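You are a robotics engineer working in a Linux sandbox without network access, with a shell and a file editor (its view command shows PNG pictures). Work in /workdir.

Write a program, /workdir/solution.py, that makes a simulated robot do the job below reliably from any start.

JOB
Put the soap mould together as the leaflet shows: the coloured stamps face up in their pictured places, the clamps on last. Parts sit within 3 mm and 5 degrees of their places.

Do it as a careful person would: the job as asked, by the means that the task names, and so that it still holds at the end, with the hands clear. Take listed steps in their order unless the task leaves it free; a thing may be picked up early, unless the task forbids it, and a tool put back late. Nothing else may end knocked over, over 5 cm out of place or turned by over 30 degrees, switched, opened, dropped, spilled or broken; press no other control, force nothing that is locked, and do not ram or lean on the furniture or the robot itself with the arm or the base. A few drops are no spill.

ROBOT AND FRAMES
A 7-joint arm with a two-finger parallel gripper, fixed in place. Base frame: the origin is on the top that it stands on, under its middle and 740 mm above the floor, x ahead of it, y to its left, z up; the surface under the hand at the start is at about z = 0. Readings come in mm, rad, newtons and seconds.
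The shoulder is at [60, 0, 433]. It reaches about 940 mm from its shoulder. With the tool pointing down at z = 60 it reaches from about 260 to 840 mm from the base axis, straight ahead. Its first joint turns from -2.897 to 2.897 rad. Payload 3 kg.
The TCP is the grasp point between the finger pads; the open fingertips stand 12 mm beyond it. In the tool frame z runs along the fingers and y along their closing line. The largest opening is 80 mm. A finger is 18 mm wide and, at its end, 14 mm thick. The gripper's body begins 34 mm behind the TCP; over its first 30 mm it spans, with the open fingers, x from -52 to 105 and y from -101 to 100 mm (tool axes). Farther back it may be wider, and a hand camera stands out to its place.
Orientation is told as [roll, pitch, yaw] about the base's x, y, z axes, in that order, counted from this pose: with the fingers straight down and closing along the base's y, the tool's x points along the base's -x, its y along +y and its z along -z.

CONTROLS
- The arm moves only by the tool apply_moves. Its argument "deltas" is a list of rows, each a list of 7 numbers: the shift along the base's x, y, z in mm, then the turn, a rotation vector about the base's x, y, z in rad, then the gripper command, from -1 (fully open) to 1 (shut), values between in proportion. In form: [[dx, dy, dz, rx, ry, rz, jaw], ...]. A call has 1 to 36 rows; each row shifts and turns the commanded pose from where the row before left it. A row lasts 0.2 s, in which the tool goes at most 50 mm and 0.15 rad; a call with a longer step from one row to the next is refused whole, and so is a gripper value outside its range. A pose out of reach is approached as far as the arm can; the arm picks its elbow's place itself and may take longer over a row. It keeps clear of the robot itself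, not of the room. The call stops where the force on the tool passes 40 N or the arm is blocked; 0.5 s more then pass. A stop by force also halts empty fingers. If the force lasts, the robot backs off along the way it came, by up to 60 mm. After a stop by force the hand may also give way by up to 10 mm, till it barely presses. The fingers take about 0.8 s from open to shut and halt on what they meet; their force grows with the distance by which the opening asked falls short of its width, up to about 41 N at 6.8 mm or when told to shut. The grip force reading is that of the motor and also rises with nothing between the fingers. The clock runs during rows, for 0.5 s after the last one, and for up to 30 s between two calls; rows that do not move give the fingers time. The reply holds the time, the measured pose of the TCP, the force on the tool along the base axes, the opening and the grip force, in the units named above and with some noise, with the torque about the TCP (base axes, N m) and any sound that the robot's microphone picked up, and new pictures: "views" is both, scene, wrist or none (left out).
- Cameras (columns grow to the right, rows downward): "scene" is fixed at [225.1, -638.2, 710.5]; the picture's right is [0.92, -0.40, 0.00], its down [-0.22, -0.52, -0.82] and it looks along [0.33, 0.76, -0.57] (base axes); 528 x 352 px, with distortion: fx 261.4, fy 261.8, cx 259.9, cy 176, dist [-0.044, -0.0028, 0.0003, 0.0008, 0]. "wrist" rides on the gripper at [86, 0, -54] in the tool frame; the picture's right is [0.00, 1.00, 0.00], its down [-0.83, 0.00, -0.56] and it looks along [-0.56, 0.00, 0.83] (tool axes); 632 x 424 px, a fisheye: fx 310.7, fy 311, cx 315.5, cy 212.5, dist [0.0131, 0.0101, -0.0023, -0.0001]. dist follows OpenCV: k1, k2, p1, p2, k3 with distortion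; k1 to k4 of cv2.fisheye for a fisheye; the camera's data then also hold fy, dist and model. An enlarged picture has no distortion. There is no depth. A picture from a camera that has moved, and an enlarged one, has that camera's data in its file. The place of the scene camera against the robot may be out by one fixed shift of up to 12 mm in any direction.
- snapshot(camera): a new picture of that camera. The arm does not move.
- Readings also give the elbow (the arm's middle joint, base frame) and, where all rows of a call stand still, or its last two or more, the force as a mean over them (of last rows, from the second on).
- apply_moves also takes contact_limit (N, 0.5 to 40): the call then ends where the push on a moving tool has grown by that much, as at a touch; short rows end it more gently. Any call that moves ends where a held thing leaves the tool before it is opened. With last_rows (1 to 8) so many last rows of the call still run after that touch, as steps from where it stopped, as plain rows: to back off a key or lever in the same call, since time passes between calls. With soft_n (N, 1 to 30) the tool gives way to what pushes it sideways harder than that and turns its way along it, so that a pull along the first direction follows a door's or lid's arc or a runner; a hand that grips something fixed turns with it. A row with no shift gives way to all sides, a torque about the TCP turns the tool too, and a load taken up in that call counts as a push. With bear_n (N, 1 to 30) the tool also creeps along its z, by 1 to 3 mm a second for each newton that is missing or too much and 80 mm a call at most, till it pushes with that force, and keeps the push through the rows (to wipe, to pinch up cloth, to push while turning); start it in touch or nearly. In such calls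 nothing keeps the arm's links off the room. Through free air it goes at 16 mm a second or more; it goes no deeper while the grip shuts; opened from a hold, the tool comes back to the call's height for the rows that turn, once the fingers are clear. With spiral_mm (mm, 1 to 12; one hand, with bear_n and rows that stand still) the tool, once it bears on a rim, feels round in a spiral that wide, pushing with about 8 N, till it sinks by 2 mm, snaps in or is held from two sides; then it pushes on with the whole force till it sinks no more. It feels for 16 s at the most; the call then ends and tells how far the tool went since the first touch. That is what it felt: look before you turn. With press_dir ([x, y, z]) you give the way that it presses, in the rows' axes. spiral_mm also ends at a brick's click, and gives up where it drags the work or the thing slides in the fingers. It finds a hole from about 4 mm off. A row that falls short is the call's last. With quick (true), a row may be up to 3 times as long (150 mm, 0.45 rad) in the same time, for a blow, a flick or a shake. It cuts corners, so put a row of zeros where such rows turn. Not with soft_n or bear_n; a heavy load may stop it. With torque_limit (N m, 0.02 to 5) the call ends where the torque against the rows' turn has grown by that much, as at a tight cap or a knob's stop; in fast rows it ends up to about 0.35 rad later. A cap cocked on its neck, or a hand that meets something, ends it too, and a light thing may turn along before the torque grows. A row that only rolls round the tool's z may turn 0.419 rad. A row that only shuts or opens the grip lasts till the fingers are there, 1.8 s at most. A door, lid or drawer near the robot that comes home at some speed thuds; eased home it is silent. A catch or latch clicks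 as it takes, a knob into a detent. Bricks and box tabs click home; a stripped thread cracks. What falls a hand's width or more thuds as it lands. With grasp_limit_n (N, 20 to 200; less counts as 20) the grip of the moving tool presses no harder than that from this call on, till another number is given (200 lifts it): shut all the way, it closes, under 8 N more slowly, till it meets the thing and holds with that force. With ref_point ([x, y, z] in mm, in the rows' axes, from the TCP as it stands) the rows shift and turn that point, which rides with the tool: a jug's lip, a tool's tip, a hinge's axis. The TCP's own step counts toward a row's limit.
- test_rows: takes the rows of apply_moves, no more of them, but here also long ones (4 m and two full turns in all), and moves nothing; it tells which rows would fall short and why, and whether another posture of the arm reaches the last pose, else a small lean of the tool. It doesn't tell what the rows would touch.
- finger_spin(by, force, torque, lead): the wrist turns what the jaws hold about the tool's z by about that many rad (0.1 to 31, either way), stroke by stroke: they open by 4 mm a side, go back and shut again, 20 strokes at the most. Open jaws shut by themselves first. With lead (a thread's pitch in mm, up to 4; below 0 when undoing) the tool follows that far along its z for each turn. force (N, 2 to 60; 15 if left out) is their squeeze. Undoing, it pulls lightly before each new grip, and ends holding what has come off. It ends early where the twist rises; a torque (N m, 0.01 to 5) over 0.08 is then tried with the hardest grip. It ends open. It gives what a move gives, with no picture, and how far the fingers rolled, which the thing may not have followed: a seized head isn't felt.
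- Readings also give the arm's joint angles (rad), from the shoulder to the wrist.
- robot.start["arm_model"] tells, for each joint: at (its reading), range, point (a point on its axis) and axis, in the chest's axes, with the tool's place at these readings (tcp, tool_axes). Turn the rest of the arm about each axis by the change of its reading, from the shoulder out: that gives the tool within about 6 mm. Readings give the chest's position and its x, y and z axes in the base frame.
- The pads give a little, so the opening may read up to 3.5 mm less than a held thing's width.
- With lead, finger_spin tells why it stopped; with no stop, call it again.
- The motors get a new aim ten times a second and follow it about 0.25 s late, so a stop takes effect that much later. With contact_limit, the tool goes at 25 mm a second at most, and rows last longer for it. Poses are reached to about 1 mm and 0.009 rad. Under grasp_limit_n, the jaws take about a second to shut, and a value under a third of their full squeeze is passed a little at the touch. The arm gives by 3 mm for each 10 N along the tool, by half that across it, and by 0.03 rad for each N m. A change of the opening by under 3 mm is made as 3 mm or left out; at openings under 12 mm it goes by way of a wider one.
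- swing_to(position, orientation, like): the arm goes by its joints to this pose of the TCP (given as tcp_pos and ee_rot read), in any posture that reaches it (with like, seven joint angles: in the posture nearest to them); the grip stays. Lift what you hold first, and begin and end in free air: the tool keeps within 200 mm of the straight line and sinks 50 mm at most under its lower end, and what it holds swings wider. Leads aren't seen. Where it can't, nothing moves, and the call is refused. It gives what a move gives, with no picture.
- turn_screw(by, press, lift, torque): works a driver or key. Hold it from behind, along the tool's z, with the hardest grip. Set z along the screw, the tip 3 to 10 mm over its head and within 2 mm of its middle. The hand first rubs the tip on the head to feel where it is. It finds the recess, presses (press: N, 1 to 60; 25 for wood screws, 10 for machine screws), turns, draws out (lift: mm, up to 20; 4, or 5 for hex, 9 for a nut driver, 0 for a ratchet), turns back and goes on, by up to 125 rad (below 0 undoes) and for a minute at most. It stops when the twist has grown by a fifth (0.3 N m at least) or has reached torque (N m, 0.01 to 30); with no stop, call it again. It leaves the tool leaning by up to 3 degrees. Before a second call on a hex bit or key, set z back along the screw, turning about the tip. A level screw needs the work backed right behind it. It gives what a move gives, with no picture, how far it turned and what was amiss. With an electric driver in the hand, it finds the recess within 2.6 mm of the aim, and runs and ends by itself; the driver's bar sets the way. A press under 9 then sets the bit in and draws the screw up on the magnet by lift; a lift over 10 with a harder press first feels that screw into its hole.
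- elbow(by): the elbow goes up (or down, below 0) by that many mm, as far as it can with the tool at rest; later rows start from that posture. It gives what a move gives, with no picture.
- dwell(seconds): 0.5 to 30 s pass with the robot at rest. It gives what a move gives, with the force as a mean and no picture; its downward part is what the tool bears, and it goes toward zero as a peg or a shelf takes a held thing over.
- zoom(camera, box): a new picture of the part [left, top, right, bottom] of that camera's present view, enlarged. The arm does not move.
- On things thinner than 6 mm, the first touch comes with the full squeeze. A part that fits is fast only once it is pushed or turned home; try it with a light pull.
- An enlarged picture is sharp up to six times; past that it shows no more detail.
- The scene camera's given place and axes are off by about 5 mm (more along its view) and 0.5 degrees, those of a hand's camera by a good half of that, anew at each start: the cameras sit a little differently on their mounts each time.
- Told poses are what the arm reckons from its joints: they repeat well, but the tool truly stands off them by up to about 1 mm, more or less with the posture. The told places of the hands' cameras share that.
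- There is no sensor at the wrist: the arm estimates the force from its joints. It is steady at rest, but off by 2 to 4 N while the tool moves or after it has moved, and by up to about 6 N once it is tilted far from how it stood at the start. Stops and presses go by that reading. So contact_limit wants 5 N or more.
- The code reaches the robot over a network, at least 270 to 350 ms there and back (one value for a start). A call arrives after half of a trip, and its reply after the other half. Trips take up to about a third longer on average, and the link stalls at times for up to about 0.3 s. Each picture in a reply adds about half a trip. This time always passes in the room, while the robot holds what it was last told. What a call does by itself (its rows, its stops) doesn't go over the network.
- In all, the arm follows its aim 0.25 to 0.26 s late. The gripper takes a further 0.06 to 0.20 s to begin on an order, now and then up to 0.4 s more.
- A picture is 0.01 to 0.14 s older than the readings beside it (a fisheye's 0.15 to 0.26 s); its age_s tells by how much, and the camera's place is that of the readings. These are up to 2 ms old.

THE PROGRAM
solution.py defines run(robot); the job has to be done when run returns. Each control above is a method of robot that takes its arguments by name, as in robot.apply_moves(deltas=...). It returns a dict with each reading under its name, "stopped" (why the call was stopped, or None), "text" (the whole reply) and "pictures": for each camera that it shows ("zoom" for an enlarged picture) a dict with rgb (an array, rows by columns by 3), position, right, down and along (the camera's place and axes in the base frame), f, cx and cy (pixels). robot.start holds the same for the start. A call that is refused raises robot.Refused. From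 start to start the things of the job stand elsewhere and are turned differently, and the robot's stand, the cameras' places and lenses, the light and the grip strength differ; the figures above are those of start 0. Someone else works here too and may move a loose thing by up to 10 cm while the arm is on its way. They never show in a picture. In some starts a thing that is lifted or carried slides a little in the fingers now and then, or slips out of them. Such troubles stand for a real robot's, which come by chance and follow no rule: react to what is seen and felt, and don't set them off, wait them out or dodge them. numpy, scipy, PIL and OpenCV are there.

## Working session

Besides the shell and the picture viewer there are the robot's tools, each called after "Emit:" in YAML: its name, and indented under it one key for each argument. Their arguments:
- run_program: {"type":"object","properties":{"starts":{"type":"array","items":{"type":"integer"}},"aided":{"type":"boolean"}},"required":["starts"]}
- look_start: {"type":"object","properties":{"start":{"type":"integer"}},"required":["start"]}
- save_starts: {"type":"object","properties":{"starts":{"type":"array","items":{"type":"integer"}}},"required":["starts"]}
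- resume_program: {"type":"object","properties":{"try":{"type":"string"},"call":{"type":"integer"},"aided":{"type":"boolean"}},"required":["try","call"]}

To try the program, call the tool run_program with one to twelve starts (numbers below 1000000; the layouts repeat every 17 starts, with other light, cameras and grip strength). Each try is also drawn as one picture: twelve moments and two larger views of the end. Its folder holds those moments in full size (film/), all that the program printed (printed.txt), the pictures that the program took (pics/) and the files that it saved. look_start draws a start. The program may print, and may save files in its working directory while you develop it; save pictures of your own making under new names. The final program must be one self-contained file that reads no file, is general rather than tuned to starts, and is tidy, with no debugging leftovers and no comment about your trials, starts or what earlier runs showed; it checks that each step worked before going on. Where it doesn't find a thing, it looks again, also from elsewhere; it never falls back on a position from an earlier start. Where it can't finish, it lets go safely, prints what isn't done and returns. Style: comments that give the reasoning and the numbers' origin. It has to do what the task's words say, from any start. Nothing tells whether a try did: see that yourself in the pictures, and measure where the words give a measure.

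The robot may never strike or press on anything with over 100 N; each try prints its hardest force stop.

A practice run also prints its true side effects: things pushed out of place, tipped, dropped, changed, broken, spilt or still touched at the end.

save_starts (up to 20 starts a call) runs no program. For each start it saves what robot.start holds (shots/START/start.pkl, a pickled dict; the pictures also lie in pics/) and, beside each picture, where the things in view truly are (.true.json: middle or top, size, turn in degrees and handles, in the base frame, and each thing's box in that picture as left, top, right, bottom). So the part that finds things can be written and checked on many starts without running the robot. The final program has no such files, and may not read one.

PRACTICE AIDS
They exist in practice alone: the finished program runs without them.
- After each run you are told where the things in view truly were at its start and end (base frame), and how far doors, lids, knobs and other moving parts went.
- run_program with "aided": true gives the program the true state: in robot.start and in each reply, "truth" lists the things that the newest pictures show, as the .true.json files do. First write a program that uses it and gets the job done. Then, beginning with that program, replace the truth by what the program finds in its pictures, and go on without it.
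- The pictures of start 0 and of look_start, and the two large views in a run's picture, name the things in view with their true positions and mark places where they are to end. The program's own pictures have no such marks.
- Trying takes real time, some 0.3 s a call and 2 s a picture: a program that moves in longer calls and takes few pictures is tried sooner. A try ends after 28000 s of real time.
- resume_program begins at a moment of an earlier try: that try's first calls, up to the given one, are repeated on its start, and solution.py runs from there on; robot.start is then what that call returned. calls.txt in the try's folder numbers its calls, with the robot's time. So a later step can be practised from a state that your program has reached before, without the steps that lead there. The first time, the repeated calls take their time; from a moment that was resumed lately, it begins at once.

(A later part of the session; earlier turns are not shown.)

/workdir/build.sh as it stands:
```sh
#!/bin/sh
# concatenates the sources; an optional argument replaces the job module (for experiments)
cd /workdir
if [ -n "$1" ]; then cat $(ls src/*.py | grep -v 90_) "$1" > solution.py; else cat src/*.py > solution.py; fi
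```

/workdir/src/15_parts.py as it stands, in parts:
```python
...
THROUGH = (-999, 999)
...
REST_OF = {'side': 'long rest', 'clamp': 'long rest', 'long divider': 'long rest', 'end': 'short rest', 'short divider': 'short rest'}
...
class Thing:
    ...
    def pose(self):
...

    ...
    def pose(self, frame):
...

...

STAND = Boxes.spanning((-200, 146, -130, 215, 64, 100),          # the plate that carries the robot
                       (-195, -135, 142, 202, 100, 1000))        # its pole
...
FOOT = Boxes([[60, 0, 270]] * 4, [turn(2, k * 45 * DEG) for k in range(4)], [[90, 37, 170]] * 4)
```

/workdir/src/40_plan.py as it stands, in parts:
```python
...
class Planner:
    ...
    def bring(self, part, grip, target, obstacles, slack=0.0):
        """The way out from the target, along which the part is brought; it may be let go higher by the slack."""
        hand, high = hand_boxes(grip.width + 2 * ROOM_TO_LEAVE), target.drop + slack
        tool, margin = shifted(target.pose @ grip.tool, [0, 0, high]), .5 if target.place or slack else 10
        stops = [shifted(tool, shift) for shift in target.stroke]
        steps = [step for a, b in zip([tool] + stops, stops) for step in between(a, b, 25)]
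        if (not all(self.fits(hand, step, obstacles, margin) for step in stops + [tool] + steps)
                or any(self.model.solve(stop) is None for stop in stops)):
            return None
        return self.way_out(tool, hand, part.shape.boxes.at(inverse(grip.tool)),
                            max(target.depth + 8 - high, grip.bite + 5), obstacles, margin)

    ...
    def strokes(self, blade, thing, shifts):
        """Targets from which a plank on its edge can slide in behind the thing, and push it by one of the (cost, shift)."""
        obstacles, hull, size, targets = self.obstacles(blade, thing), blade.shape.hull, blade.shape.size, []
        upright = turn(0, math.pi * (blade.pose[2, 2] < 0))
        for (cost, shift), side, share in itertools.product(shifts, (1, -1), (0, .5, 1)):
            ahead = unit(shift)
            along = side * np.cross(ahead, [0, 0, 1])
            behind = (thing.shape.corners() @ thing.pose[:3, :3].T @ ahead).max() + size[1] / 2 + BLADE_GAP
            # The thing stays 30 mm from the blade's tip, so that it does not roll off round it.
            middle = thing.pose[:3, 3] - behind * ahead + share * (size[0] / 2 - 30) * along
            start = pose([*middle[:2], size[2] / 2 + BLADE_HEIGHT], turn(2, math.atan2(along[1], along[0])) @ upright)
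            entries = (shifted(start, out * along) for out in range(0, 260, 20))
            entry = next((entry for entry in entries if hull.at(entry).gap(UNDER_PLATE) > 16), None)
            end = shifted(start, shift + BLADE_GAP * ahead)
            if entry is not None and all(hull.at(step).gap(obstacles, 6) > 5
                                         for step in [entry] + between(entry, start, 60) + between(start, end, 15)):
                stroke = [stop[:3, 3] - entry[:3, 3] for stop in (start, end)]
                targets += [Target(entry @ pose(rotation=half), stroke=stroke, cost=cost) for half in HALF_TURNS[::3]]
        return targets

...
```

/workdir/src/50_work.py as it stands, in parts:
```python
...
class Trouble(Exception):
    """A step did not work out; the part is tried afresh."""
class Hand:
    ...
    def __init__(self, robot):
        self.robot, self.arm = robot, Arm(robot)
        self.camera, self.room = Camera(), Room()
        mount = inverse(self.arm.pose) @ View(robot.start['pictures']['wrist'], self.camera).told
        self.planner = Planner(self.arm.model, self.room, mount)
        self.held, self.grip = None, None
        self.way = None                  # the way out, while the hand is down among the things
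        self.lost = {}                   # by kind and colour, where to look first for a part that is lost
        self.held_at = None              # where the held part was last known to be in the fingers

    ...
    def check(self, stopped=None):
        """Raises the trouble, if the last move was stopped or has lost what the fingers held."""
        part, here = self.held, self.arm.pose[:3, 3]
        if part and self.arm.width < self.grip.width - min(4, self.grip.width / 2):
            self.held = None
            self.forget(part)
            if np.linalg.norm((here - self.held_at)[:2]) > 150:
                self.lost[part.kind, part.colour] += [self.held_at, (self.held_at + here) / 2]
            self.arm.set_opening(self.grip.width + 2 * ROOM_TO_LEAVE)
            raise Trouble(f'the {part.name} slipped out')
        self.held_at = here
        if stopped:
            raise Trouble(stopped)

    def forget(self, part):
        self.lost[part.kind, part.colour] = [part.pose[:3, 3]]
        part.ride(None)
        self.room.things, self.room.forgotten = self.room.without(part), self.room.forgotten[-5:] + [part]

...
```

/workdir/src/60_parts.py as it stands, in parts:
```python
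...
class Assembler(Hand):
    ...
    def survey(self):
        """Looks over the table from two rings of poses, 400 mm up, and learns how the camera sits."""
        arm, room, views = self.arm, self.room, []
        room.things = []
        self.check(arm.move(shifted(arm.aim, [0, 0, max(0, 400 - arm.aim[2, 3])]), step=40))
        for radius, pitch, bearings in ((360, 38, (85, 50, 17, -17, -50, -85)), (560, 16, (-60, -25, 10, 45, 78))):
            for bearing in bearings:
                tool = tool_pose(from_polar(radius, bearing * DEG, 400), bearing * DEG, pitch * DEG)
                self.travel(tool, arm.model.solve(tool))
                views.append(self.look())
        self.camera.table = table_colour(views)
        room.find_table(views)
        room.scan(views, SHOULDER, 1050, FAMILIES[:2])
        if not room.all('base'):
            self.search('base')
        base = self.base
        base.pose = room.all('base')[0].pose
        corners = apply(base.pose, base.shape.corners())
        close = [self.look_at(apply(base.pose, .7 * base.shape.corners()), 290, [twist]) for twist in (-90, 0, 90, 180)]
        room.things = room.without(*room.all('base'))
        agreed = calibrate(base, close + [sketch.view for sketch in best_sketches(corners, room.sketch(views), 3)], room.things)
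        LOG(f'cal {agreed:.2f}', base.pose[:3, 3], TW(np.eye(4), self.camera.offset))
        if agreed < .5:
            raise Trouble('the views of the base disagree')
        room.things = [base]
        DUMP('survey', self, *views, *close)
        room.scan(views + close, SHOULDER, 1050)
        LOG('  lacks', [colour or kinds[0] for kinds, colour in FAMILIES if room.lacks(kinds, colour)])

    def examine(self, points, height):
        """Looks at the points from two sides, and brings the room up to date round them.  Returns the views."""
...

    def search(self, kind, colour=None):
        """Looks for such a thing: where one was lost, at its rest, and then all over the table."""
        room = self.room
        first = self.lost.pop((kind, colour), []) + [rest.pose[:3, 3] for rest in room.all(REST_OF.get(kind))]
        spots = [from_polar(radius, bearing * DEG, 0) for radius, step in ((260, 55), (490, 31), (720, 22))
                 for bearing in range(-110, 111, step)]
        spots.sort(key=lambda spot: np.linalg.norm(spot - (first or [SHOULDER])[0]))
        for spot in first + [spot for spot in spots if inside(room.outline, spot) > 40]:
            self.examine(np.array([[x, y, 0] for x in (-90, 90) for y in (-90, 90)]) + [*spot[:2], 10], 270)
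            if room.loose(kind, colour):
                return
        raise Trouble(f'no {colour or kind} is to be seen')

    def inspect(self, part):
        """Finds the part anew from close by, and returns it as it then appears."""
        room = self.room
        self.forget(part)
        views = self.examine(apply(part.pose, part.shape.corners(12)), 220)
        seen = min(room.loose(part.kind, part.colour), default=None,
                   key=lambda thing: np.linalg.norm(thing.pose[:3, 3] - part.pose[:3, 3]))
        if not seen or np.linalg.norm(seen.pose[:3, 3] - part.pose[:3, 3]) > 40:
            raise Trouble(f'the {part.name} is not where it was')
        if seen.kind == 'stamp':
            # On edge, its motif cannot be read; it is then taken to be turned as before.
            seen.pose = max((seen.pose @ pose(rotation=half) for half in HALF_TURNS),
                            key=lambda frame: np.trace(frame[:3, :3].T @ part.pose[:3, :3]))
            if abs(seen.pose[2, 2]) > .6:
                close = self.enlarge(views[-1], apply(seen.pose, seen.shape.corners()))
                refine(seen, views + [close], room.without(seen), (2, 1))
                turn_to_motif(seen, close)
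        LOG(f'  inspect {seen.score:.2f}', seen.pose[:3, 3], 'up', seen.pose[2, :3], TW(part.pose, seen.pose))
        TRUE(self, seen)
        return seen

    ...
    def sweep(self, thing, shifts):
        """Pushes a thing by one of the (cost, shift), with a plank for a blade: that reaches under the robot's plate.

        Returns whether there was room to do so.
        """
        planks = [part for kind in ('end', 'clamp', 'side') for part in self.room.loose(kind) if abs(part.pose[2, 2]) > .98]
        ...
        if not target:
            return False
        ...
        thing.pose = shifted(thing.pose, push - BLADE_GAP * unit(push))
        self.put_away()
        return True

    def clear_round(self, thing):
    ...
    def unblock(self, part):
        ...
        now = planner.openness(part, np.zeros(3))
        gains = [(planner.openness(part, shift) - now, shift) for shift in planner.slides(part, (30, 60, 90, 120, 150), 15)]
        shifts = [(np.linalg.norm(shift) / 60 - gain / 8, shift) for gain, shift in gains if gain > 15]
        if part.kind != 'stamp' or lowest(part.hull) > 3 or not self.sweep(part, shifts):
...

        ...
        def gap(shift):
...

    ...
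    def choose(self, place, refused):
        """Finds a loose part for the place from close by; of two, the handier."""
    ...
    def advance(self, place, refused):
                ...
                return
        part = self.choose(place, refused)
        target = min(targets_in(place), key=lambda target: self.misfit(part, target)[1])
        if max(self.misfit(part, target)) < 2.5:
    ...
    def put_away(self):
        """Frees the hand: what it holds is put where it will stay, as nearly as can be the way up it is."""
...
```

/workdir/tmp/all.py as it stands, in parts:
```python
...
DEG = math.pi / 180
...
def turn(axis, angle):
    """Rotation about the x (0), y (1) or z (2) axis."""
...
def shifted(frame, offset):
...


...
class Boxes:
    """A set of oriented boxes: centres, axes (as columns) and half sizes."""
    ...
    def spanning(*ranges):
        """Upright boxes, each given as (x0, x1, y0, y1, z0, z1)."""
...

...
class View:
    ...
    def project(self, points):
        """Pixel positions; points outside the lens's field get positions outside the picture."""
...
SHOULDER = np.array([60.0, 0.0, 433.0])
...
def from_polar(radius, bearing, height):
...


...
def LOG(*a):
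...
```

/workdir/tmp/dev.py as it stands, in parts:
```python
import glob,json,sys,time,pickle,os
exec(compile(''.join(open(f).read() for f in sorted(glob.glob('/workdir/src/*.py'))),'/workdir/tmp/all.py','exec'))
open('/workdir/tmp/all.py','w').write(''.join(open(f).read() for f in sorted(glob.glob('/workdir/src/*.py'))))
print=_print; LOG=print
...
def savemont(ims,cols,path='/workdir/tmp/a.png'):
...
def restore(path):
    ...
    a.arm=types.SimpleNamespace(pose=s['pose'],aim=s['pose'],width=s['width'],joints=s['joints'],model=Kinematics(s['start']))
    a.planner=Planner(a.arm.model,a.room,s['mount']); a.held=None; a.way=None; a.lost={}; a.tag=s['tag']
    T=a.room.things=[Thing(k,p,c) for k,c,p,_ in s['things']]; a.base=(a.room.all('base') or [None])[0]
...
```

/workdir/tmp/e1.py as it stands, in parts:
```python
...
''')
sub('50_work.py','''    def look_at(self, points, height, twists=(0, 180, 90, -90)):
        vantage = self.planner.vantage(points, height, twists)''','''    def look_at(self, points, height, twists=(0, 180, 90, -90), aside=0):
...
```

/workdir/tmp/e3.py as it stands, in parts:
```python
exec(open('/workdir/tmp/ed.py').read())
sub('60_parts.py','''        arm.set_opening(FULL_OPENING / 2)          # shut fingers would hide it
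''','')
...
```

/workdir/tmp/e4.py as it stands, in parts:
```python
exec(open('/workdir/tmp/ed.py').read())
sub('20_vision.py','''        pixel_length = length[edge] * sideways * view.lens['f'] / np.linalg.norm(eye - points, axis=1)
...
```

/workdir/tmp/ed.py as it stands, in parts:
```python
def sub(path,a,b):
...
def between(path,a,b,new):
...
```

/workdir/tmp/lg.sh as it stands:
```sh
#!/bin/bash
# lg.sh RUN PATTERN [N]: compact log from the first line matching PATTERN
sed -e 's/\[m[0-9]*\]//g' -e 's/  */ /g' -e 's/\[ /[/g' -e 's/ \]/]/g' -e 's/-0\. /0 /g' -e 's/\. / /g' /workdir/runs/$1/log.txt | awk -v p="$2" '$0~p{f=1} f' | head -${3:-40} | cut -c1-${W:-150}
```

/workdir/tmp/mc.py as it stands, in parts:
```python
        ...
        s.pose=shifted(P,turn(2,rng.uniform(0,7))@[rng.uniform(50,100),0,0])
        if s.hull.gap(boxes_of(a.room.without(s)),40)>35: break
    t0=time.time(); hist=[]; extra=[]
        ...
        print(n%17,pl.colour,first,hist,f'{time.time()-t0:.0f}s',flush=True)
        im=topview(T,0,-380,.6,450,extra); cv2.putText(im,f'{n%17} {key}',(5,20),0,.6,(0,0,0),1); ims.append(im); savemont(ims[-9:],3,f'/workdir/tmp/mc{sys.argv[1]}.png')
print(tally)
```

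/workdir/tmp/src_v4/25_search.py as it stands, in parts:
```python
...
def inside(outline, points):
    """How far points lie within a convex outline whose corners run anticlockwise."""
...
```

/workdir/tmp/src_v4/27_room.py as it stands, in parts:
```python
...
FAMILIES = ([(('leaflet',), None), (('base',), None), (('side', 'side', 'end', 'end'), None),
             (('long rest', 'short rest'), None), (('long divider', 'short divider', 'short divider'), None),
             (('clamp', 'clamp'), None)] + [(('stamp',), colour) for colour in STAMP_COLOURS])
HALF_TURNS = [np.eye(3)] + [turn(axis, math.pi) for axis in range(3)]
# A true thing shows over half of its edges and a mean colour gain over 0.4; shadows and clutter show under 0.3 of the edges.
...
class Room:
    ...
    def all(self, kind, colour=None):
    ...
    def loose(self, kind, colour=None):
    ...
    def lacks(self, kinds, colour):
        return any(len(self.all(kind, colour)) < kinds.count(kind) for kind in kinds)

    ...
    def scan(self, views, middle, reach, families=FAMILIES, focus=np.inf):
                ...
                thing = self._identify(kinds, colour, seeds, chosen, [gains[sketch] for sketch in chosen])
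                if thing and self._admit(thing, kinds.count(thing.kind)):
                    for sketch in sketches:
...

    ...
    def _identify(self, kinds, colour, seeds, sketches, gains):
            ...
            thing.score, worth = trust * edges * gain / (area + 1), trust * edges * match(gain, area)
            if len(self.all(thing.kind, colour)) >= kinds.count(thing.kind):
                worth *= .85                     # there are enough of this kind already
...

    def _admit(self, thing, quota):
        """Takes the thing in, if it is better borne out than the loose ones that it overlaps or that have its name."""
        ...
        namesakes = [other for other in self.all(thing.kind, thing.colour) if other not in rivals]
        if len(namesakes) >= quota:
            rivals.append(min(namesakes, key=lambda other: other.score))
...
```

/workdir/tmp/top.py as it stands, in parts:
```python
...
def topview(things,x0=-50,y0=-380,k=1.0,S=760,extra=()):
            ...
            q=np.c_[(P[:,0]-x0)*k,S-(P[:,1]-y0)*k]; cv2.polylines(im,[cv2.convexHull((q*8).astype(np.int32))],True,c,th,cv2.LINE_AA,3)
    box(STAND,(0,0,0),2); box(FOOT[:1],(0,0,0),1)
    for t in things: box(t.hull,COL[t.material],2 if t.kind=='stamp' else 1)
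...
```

```bash
cd /workdir && W=210 tmp/lg.sh 035_start120 'not where' 70 | grep -v 'true-est'; sed -n '225,285p' runs/035_start120/calls.txt | cut -c1-150 | head -60
```

```text
[d1]!! blue stamp: the blue stamp is not where it was
[d2] inspect 0.62 [152.3 3.8 5.2] up [0 0 1.] [-0.4 -0.3 -0.6 0 0 -0.4]
[d3] gone side [436.8 727.8 48.4]
 inspect 0.75 [476.6 330.5 22.8] up [0 0 -1.] [0.5 0.1 -0.1 0 -180 -0.2]
 borrow end 0.6 [-58 0 -17.9] [230.9 -105.5 26.] [-63.4 48.8 0.] [33 174 0.]
[d4] near 0.75 [0.2 0.6 -0.1 0 0 -0.2]
 width 11.9
 STOP stopped in row 5: the held thing left the tool; the commanded pose is now the measured one [449.7 381 85.5]
!! blue stamp: the end slipped out
[d5] inspect 0.61 [152 3.8 5.] up [0 0 1.] [-0.1 -0.2 -0.2 0 0.1 -0.1]
[d6] inspect 0.75 [660.2 84.4 23.] up [0 0 -1.] [-0.3 0.2 0.2 -0.2 0.1 0.1]
 borrow end -3.7 [-57.1 0 -17.4] [230.5 -105.7 26.] [-63.3 48.9 0.] [33.3 173.9 0.]
[d7] near 0.78 [0.8 0.1 0 -0.1 0.1 -0.1]
 width 11.9
[d8] held 0.83 [-0.4 0.7 -0.4 -0.1 -0.3 0.3]
 stroke [276.9 -140 43.] [-0.4 -0.6 -2.3] None
 stroke [218.3 -94.8 44.2] [11.7 -10.1 -2.] the arm fell short
!! blue stamp: the arm fell short
!! blue stamp: the arm fell short
[d9] held 0.84 [-0.3 0.1 0 -0.1 -0.1 -0.]
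[d10] inspect 0.62 [152.1 3.8 4.9] up [0 0 1.] [0 0.1 -0.1 0 0 0.]
[d11] inspect 0.71 [497.5 -159.7 21.8] up [0 0 -1.] [0.3 1.3 0.6 -0.9 1.7 0.1]
 borrow end -3.7 [-57.1 0 -17.4] [230.6 -105.6 26.] [-63.3 48.9 0.] [33.2 174 0.]
[d12] near 0.63 [0.5 -0.4 0.3 0.6 -0.7 -0.2]
 width 11.9
[d13] held 0.49 [-0.3 0.4 -1.7 -0.2 0.8 0.]
 held again 0.78 [0.2 0.4 -2 -0.2 -1.4 0.1]
 stroke [276.9 -140.6 39.2] [-0.8 -0.2 -1.7] None
 stroke [218.6 -94.8 40.6] [11.4 -10 -1.3] the arm fell short
!! blue stamp: the arm fell short
!! blue stamp: the arm fell short
[d14] held 0.84 [-0.1 -0.1 0.3 0 -0.1 -0.]
[d15] inspect 0.60 [152 4.2 4.7] up [0 0 1.] [-0.4 0.2 -0.2 0 0 0.1]
[d16] inspect 0.72 [474.6 332.8 23.2] up [0 0 1.] [-0.3 0.6 -0.1 0.1 -180 0.3]
 borrow end 0.6 [58 0 17.9] [230.7 -105.1 26.] [-63.4 48.8 0.] [33 174 0.]
[d17] near 0.76 [-0.2 0.3 -0.4 0 0 0.1]
 width 11.9
[d18] held 0.85 [0.2 0.7 0.5 -0.1 -0.2 0.]
 stroke [276.3 -140.9 43.2] [-1 -0.8 -2.5] None
 stroke [218.9 -97.9 44.6] [12.1 -9.6 -2.2] the arm fell short
!! blue stamp: the arm fell short
!! blue stamp: the arm fell short
[d19] held 0.88 [-0.7 -0.1 -0.2 -0.1 0 -0.2]
[d20] inspect 0.61 [151.8 3.9 4.7] up [0 0 1.] [0.1 -0.3 -0.1 0 0 -0.1]
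[d21] inspect 0.76 [496.9 -160.2 21.9] up [0 0 -1.] [0 1.7 1.2 0 1.9 -0.2]
 borrow end -3.7 [-57.1 0 -17.4] [230.3 -105.5 26.] [-63.3 48.9 0.] [33.2 174 0.]
[d22] near 0.59 [-0.4 0.1 0.1 -0.3 -0.5 0.]
 width 11.9
 STOP stopped in row 4: the held thing left the tool; the commanded pose is now the measured one [476.5 -213.9 175.6]
!! blue stamp: the end slipped out
[d23] inspect 0.61 [152 3.8 4.8] up [0 0 1.] [0.2 0.1 0.2 0 0 0.]
[d24] inspect 0.77 [18.9 463.7 22.9] up [0 0 -1.] [0.2 -0.5 -0.1 -0.2 -179.8 1.]
225 488.7 s apply_moves
226 490.7 s apply_moves
227 493.2 s swing_to
228 495.0 s swing_to
229 495.3 s snapshot
230 497.9 s swing_to
231 498.2 s snapshot
232 500.1 s zoom
233 518.5 s swing_to
234 518.8 s snapshot
235 522.0 s swing_to
236 522.3 s snapshot
237 538.3 s swing_to
238 540.5 s apply_moves
239 540.8 s snapshot
240 542.8 s apply_moves
241 545.5 s apply_moves
242 547.3 s apply_moves
243 549.3 s apply_moves
244 550.9 s apply_moves
245 553.7 s swing_to
246 554.0 s snapshot
247 556.5 s apply_moves
248 559.3 s apply_moves
249 563.3 s apply_moves
250 565.9 s apply_moves
251 568.2 s swing_to
252 568.5 s snapshot
253 571.0 s apply_moves
254 575.6 s apply_moves
255 579.8 s apply_moves
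256 582.1 s apply_moves
257 584.0 s apply_moves
258 585.6 s apply_moves
259 587.6 s apply_moves
260 591.8 s swing_to
261 592.0 s snapshot
262 594.6 s swing_to
263 594.9 s snapshot
264 596.7 s zoom
265 617.7 s swing_to
266 618.0 s snapshot
267 621.4 s swing_to
268 621.7 s snapshot
269 641.2 s swing_to
270 643.4 s apply_moves
271 643.7 s snapshot
272 645.6 s apply_moves
273 648.4 s apply_moves
274 650.2 s apply_moves
275 652.0 s apply_moves
276 653.6 s apply_moves
277 655.7 s swing_to
278 656.0 s snapshot
279 658.9 s apply_moves
280 661.6 s apply_moves
281 665.6 s apply_moves
282 668.2 s apply_moves
283 671.1 s swing_to
284 671.4 s snapshot
```

```bash
cd /workdir && W=200 tmp/lg.sh 035_start120 'd24' 40 | grep -v 'true-est' | head -16; cat > tmp/t.py <<'EOF'
exec(open('/workdir/tmp/dev.py').read())
ims=[]
for d in (2,):
    a,vs=restore(f'runs/035_start120/d{d}')
    for v in vs:
        print(v.eye); ims.append(cv2.resize(np.uint8(255*(v.rgb/255.)**.6),None,fx=1.4,fy=1.4,interpolation=cv2.INTER_CUBIC))
savemont(ims,2)
EOF
python tmp/t.py
```

```text
[d24] inspect 0.77 [18.9 463.7 22.9] up [0 0 -1.] [0.2 -0.5 -0.1 -0.2 -179.8 1.]
 borrow end -3.7 [57.1 0 -17.4] [230.5 -105.6 26.] [-63.3 48.9 0.] [33.2 174 0.]
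[d25] near 0.81 [0.2 0.1 -0.3 -0.5 0.1 -0.1]
 width 11.9
[d26] held 0.82 [-0.5 0.4 -0.1 0 -0.3 0.1]
 stroke [276.4 -140.3 43.6] [-1 -0.9 -3.4] None
 stroke [217.8 -94.8 44.6] [9.9 -8.2 -1.2] None
 stroke [308.3 33.7 43.3] [-1.4 -1.3 -2.1] None
[d27] held 0.33 [0.2 0.2 0.7 -0.3 0.2 0.9]
 held again 0.59 [-25.6 -1 2.3 0 -0.3 0.8]
[d28]!! blue stamp: the blue stamp is not where it was
[d29] inspect 0.77 [262.2 162.8 5.3] up [0 0 1.] [0.4 -0.5 -0.5 -0.1 0 0.2]
 plan 5.4 seat [-21 0 12.9] lean 10 bite 6
[d30] near 0.87 [-0.3 0.1 -0.1 0 0 0.]
 width 35.0
 SOUND None 1057.2
[272.87   9.1  289.59]
[355.37 -60.93 229.56]
```

View /workdir/tmp/a.png

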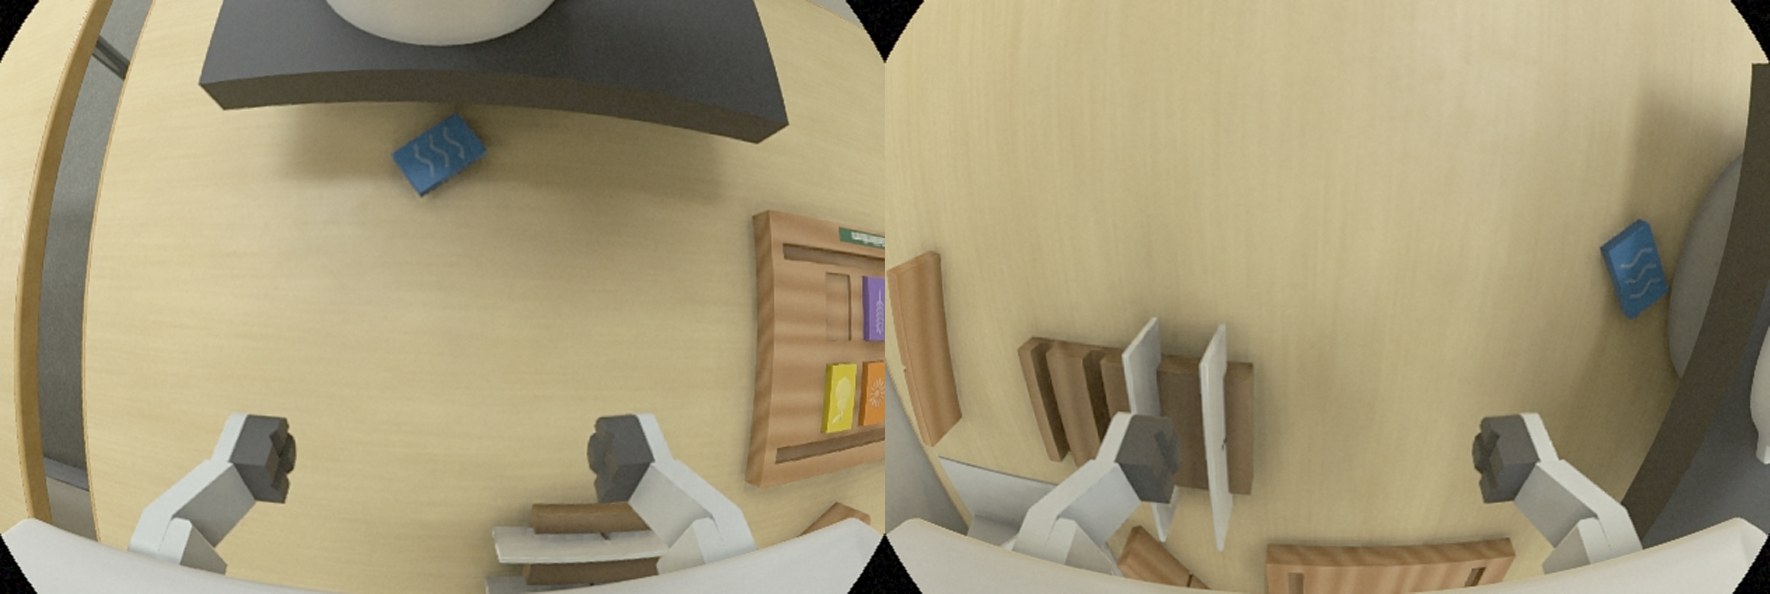

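```bash
cd /workdir; cat > tmp/t.py <<'EOF'
exec(open('/workdir/tmp/dev.py').read())
a,vs=restore('runs/035_start120/d2'); v=vs[1]
def ground(q): return least_squares(lambda p:v.project(np.r_[p,0])-q,[150,0]).x
P=np.array([ground((np.array(q)-[885,0]+.5)/1.4-.5) for q in ((1741,154),(1715,180),(1692,215),(1675,260),(1668,300),(1670,345),(1677,375))])
print(P, np.linalg.norm(P,axis=1))
r=least_squares(lambda c:np.linalg.norm(P-c[:2],axis=1)-c[2],[0,0,100]); print(r.x,r.fun)
EOF
python tmp/t.py; sed -n 1,12p src/40_plan.py >/dev/null; grep -n "FOOT\b" src/*.py | cut -c1-170
```

```text
[[ 59.79 -88.89]
 [ 86.02 -65.02]
 [104.04 -37.36]
 [111.08  -4.23]
 [106.81  25.64]
 [ 87.88  62.15]
 [ 64.92  89.95]] [107.13 107.82 110.55 111.16 109.85 107.63 110.93]
[  3.86   1.14 106.23] [-0.24 -0.75  1.1   1.13 -0.4  -2.39  1.55]
src/15_parts.py:167:FOOT = Boxes([[60, 0, 270]] * 4, [turn(2, k * 45 * DEG) for k in range(4)], [[90, 37, 170]] * 4)
src/25_search.py:22:                              (STAND + FOOT).cast(self.eye, self.rays), 0)
src/27_room.py:208:            if edges > LEAST_EDGES and gain > LEAST_GAIN * area and worth > best[0] and thing.hull.gap(STAND + FOOT, 0) > -3:
src/40_plan.py:95:        return boxes_of(self.room.without(*left_out)) + STAND + FOOT + self.room.walls
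src/40_plan.py:251:        obstacles, screens = self.obstacles(), boxes_of(self.room.all('leaflet')) + STAND + FOOT
```

```bash
cd /workdir && grep -h "lacks" runs/034*/log.txt | sed 's/\[[dm][0-9]*\]//g'; grep -h "gone" runs/034*/log.txt | sed 's/\[[dm][0-9]*\]//g'; cat > tmp/e.py <<'EOF'
exec(open('/workdir/tmp/ed.py').read())
between('15_parts.py','STAND = Boxes.spanning',None,'''
def column(x, radius, bottom, top):
    """Six crossed boxes make a round column on the x axis."""
    return Boxes([[x, 0, (bottom + top) / 2]] * 6, [turn(2, k * 30 * DEG) for k in range(6)],
                 [[radius, radius * math.tan(15 * DEG), (top - bottom) / 2]] * 6)


PLATE = (-200, 146, -130, 215)             # it carries the robot, and overhangs the table from 64 mm up
UNDER_PLATE = Boxes.spanning(PLATE + THROUGH)
# The plate with its pole and its pedestal, and the robot's foot, as wide as the arm keeps off it.
ROBOT = (Boxes.spanning(PLATE + (64, 100), (-195, -135, 142, 202, 100, 1000))
         + column(0, 110, -20, 64) + column(60, 91, 100, 440))

''')
for f in ('25_search.py','27_room.py','40_plan.py'):
    p='/workdir/src/'+f; s=open(p).read(); s=s.replace('(STAND + FOOT)','(ROBOT)' if f=='27_room.py' else 'ROBOT').replace('STAND + FOOT','ROBOT'); open(p,'w').write(s)
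sub('27_room.py',"HALF_TURNS = [","COUNT = {kind: kinds.count(kind) for kinds, _ in FAMILIES for kind in kinds}\nHALF_TURNS = [")
sub('27_room.py',"< kinds.count(kind) for kind in kinds)","< COUNT[kind] for kind in kinds)")
sub('27_room.py',"self._admit(thing, kinds.count(thing.kind))","self._admit(thing)")
sub('27_room.py',">= kinds.count(thing.kind):",">= COUNT[thing.kind]:")
sub('27_room.py',"def _admit(self, thing, quota)","def _admit(self, thing)")
sub('27_room.py',"len(namesakes) >= quota","len(namesakes) >= COUNT[thing.kind]")
sub('50_work.py',"self.lost = {}                   # by kind and colour, where to look first for a part that is lost","self.clues = []                  # (kind, colour, where to look) for things that were lost from sight")
sub('50_work.py',"self.lost[part.kind, part.colour] += [self.held_at, (self.held_at + here) / 2]","self.clues += [(part.kind, part.colour, spot) for spot in (self.held_at, (self.held_at + here) / 2)]")
sub('50_work.py',"self.lost[part.kind, part.colour] = [part.pose[:3, 3]]","self.clues.append((part.kind, part.colour, part.pose[:3, 3]))")
between('60_parts.py','    def search(self','    def inspect(self','''    def look_round(self, spot):
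        self.examine(np.array([[x, y, 0] for x in (-90, 90) for y in (-90, 90)]) + [*spot[:2], 10], 270)

    def follow_clues(self):
        """Looks for what was lost from sight even before it is needed, since the hand has to keep off it."""
        clues, self.clues = self.clues, []
        for kind, colour, spot in clues:
            if self.room.lacks([kind], colour):
                self.look_round(spot)

    def search(self, kind, colour=None):
        """Looks for such a thing at its rest, and then all over the table, beginning where one was last seen."""
        room = self.room
        first = [thing.pose[:3, 3] for thing in room.forgotten if (thing.kind, thing.colour) == (kind, colour)][-1:]
        first += [rest.pose[:3, 3] for rest in room.all(REST_OF.get(kind))]
        spots = [from_polar(radius, bearing * DEG, 0) for radius, step in ((260, 55), (490, 31), (720, 22))
                 for bearing in range(-110, 111, step)]
        spots.sort(key=lambda spot: np.linalg.norm(spot - (first or [SHOULDER])[0]))
        for spot in first + [spot for spot in spots if inside(room.outline, spot) > 40]:
            self.look_round(spot)
            if room.loose(kind, colour):
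                return
        raise Trouble(f'no {colour or kind} is to be seen')

''')
sub('60_parts.py',"        LOG('  lacks',","        self.clues = [(kind, None, rest.pose[:3, 3]) for kind in REST_OF for rest in room.all(REST_OF[kind])]\n        LOG('  lacks',")
sub('60_parts.py','''                return
        part = self.choose(place, refused)''','''                return
        self.follow_clues()
        part = self.choose(place, refused)''')
sub('60_parts.py','''                self.put_away()
                shifts = [(-gap''','''                self.put_away()
                self.follow_clues()
                shifts = [(-gap''')
EOF
python tmp/e.py; sed -i 's/a.lost={}/a.clues=[]/' tmp/dev.py; sed -i 's/box(STAND,(0,0,0),2); box(FOOT\[:1\],(0,0,0),1)/box(ROBOT[:8],(0,0,0),1)/' tmp/top.py; sed -i 's/,40)>35: break/,40)>35 and s.hull.gap(ROBOT,9)>5: break/' tmp/mc.py; grep -n "STAND\|FOOT\b\|\.lost" src/*.py; (OMP_NUM_THREADS=1 timeout 500 python tmp/mc.py 1 200 > tmp/mc1.txt 2>&1 &); OMP_NUM_THREADS=1 timeout 500 python tmp/mc.py 2 200 > tmp/mc2.txt 2>&1; sleep 5; tail -n 30 tmp/mc1.txt; tail -n 30 tmp/mc2.txt
```

```text
  lacks ['long rest']
  lacks ['side', 'long rest']
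  lacks ['long rest']
  lacks ['side']
  lacks ['long rest']
  lacks ['side', 'long rest']
  gone short divider [87.4  0.3 12.2]
  gone short divider [ 437.2 -100.3   29.4]
  gone long divider [704.9 155.4  28.9]
  gone long divider [145.9 144.5  23.3]
  gone long divider [708.1 154.9  28. ]
  gone short divider [ 325.6 -302.8   27.9]
  gone side [214.7 233.2  39.9]
  gone long divider [266.8 667.2  29.3]
15 orange [133. -68.] ['clear:stamp', 'sweep:end', 'clear:stamp', 'clear:stamp', 'sweep:end', 'ok'] 11s
15 orange [136. -80.] ['clear:stamp', 'sweep:end', 'ok'] 4s
1 blue [160. -11.] ['sweep:end', 'ok'] 2s
15 orange [124. -94.] ['clear:stamp', 'sweep:end', 'ok'] 4s
5 purple [158.  -4.] ['clear:stamp', 'FAIL'] 4s
6 yellow [151.  -8.] ['clear:stamp', 'sweep:end', 'ok'] 4s
6 orange [124. 100.] ['clear:stamp', 'clear:stamp', 'FAIL'] 8s
5 purple [148. -21.] ['clear:stamp', 'FAIL'] 5s
12 blue [170. 107.] ['sweep:end', 'ok'] 9s
2 orange [161.  38.] ['sweep:end', 'clear:stamp', 'sweep:end', 'ok'] 19s
1 blue [162.  18.] ['sweep:end', 'ok'] 4s
6 yellow [152.  24.] ['clear:stamp', 'sweep:end', 'ok'] 5s
1 blue [169. -44.] ['sweep:end', 'ok'] 8s
9 pink [167. -83.] ['sweep:end', 'ok'] 52s
3 yellow [149. -56.] ['sweep:end', 'ok'] 3s
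3 orange [141.   4.] ['clear:stamp', 'clear:stamp', 'FAIL'] 6s
4 blue [123.  87.] ['sweep:end', 'ok'] 2s
{'easy': 140, 'ok': 43, 'clear sweep clear clear sweep ok': 1, 'clear sweep ok': 4, 'sweep ok': 7, 'clear FAIL': 2, 'clear clear FAIL': 2, 'sweep clear sweep ok': 1}
5 purple [148. -43.] ['sweep:end', 'sweep:end', 'sweep:end', 'ok'] 9s
15 orange [131. -90.] ['clear:stamp', 'sweep:end', 'ok'] 5s
3 orange [136.  -7.] ['clear:stamp', 'clear:stamp', 'FAIL'] 7s
6 yellow [149.  63.] ['clear:stamp', 'sweep:end', 'ok'] 4s
4 green [121. 191.] ['sweep:end', 'ok'] 3s
6 orange [124. 118.] ['clear:stamp', 'clear:stamp', 'FAIL'] 8s
12 blue [156.  23.] ['sweep:end', 'ok'] 2s
12 blue [154.  82.] ['sweep:end', 'ok'] 24s
15 orange [136. -79.] ['clear:stamp', 'sweep:end', 'ok'] 4s
15 green [ 101. -136.] ['sweep:end', 'ok'] 2s
12 blue [167. -27.] ['sweep:end', 'ok'] 2s
7 orange [164.  47.] ['sweep:end', 'ok'] 4s
2 orange [145.  11.] ['clear:stamp', 'clear:stamp', 'clear:stamp', 'clear:end', 'FAIL'] 14s
7 orange [183.  27.] ['sweep:end', 'ok'] 11s
7 orange [152.  44.] ['clear:stamp', 'sweep:end', 'sweep:side', 'ok'] 51s
{'easy': 150, 'ok': 35, 'sweep sweep sweep ok': 1, 'clear sweep ok': 3, 'clear clear FAIL': 2, 'sweep ok': 7, 'clear clear clear clear FAIL': 1, 'clear sweep sweep ok': 1}
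```

```bash
cd /workdir && sed -i "s/        im=topview(T,0,-380,.6,450,extra); cv2.putText/        if hist[-1]=='ok': continue\n        im=topview(T,0,-280,.7,400,extra); cv2.putText/" tmp/mc.py; (OMP_NUM_THREADS=1 timeout 500 python tmp/mc.py 1 200 > tmp/mc1.txt 2>&1 &); OMP_NUM_THREADS=1 timeout 500 python tmp/mc.py 2 200 > tmp/mc2.txt 2>&1; sleep 15;  python -c "
import cv2,numpy as np
a=cv2.imread('tmp/mc1.png');b=cv2.imread('tmp/mc2.png');cv2.imwrite('tmp/a.png',np.vstack([a,b]))"
```

```text
(no output)
```

View /workdir/tmp/a.png

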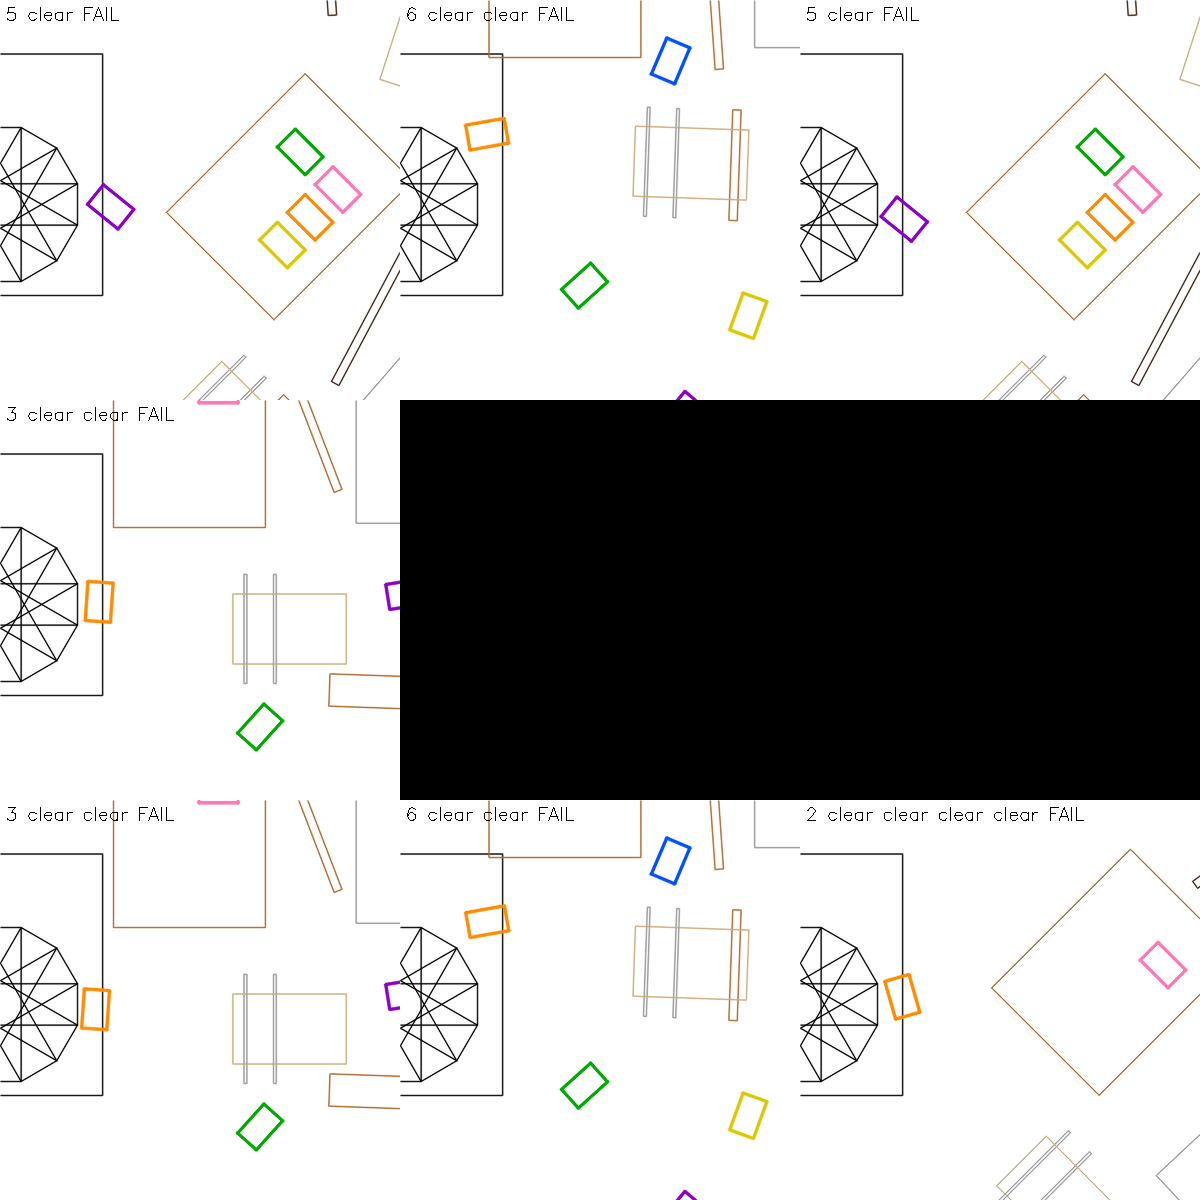

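```bash
cd /workdir && cat > tmp/e.py <<'EOF'
exec(open('/workdir/tmp/ed.py').read())
sub('40_plan.py',"""        tool, margin = shifted(target.pose @ grip.tool, [0, 0, high]), .5 if target.place or slack else 10
""","""        tool = shifted(target.pose @ grip.tool, [0, 0, high])
        margin = .5 if target.place or slack else 4 if target.stroke else 10
""")
sub('40_plan.py',"(size[0] / 2 - 30) * along","(size[0] / 2 - 20) * along")
sub('40_plan.py',"stays 30 mm from","stays 20 mm from")
sub('40_plan.py',"itertools.product(shifts, (1, -1), (0, .5, 1))","itertools.product(shifts, (1, -1), (0, .4, .8, 1))")
sub('40_plan.py',"cost=cost) for half","cost=cost + share) for half")
sub('40_plan.py',"range(0, 260, 20))","range(0, 260, 10))")
sub('40_plan.py',"gap(UNDER_PLATE) > 16","gap(UNDER_PLATE) > 8")
sub('60_parts.py',"(30, 60, 90, 120, 150), 15)","(30, 60, 90, 130, 180), 10)")
sub('60_parts.py',"if gain > 15]","if gain > 10]")
EOF
python tmp/e.py; (OMP_NUM_THREADS=1 timeout 560 python tmp/mc.py 1 200 > tmp/mc1.txt 2>&1 &); OMP_NUM_THREADS=1 timeout 560 python tmp/mc.py 2 200 > tmp/mc2.txt 2>&1; sleep 15; tail -n 30 tmp/mc1.txt; tail -n 30 tmp/mc2.txt; ./build.sh
```

```text
15 orange [133. -68.] ['clear:stamp', 'sweep:end', 'ok'] 7s
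15 orange [136. -80.] ['sweep:end', 'ok'] 2s
1 blue [160. -11.] ['sweep:end', 'ok'] 5s
15 orange [124. -94.] ['clear:stamp', 'sweep:end', 'ok'] 8s
5 purple [158.  -4.] ['sweep:end', 'sweep:end', 'sweep:end', 'ok'] 10s
6 yellow [151.  -8.] ['sweep:end', 'ok'] 3s
6 orange [124. 100.] ['clear:stamp', 'clear:stamp', 'FAIL'] 15s
5 purple [148. -21.] ['sweep:end', 'sweep:end', 'ok'] 5s
12 blue [170. 107.] ['sweep:end', 'ok'] 8s
2 orange [161.  38.] ['sweep:end', 'ok'] 19s
1 blue [162.  18.] ['sweep:end', 'ok'] 6s
6 yellow [152.  24.] ['sweep:end', 'ok'] 3s
1 blue [169. -44.] ['sweep:end', 'ok'] 6s
9 pink [167. -83.] ['sweep:end', 'ok'] 10s
3 yellow [149. -56.] ['sweep:end', 'ok'] 3s
3 orange [141.   4.] ['clear:stamp', 'clear:stamp', 'sweep:end', 'ok'] 11s
4 blue [123.  87.] ['sweep:end', 'ok'] 3s
{'easy': 140, 'ok': 43, 'clear sweep ok': 2, 'sweep ok': 11, 'sweep sweep sweep ok': 1, 'clear clear FAIL': 1, 'sweep sweep ok': 1, 'clear clear sweep ok': 1}
5 purple [148. -43.] ['sweep:end', 'sweep:end', 'ok'] 6s
15 orange [131. -90.] ['clear:stamp', 'sweep:end', 'ok'] 7s
3 orange [136.  -7.] ['clear:stamp', 'clear:stamp', 'FAIL'] 14s
6 yellow [149.  63.] ['clear:stamp', 'sweep:end', 'ok'] 7s
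4 green [121. 191.] ['sweep:end', 'ok'] 5s
6 orange [124. 118.] ['sweep:end', 'ok'] 7s
12 blue [156.  23.] ['sweep:end', 'ok'] 4s
12 blue [154.  82.] ['sweep:end', 'ok'] 19s
15 orange [136. -79.] ['sweep:end', 'ok'] 2s
15 green [ 101. -136.] ['sweep:end', 'ok'] 4s
12 blue [167. -27.] ['sweep:end', 'ok'] 4s
7 orange [164.  47.] ['sweep:end', 'sweep:end', 'ok'] 30s
2 orange [145.  11.] ['clear:stamp', 'clear:stamp', 'clear:stamp', 'clear:end', 'FAIL'] 28s
7 orange [183.  27.] ['sweep:end', 'ok'] 6s
7 orange [152.  44.] ['sweep:end', 'ok'] 5s
{'easy': 150, 'ok': 35, 'sweep sweep ok': 2, 'clear sweep ok': 2, 'clear clear FAIL': 1, 'sweep ok': 9, 'clear clear clear clear FAIL': 1}
```

```bash
cd /workdir; ./build.sh; python -m pyflakes solution.py 2>/dev/null | head
```

```text
(no output)
```

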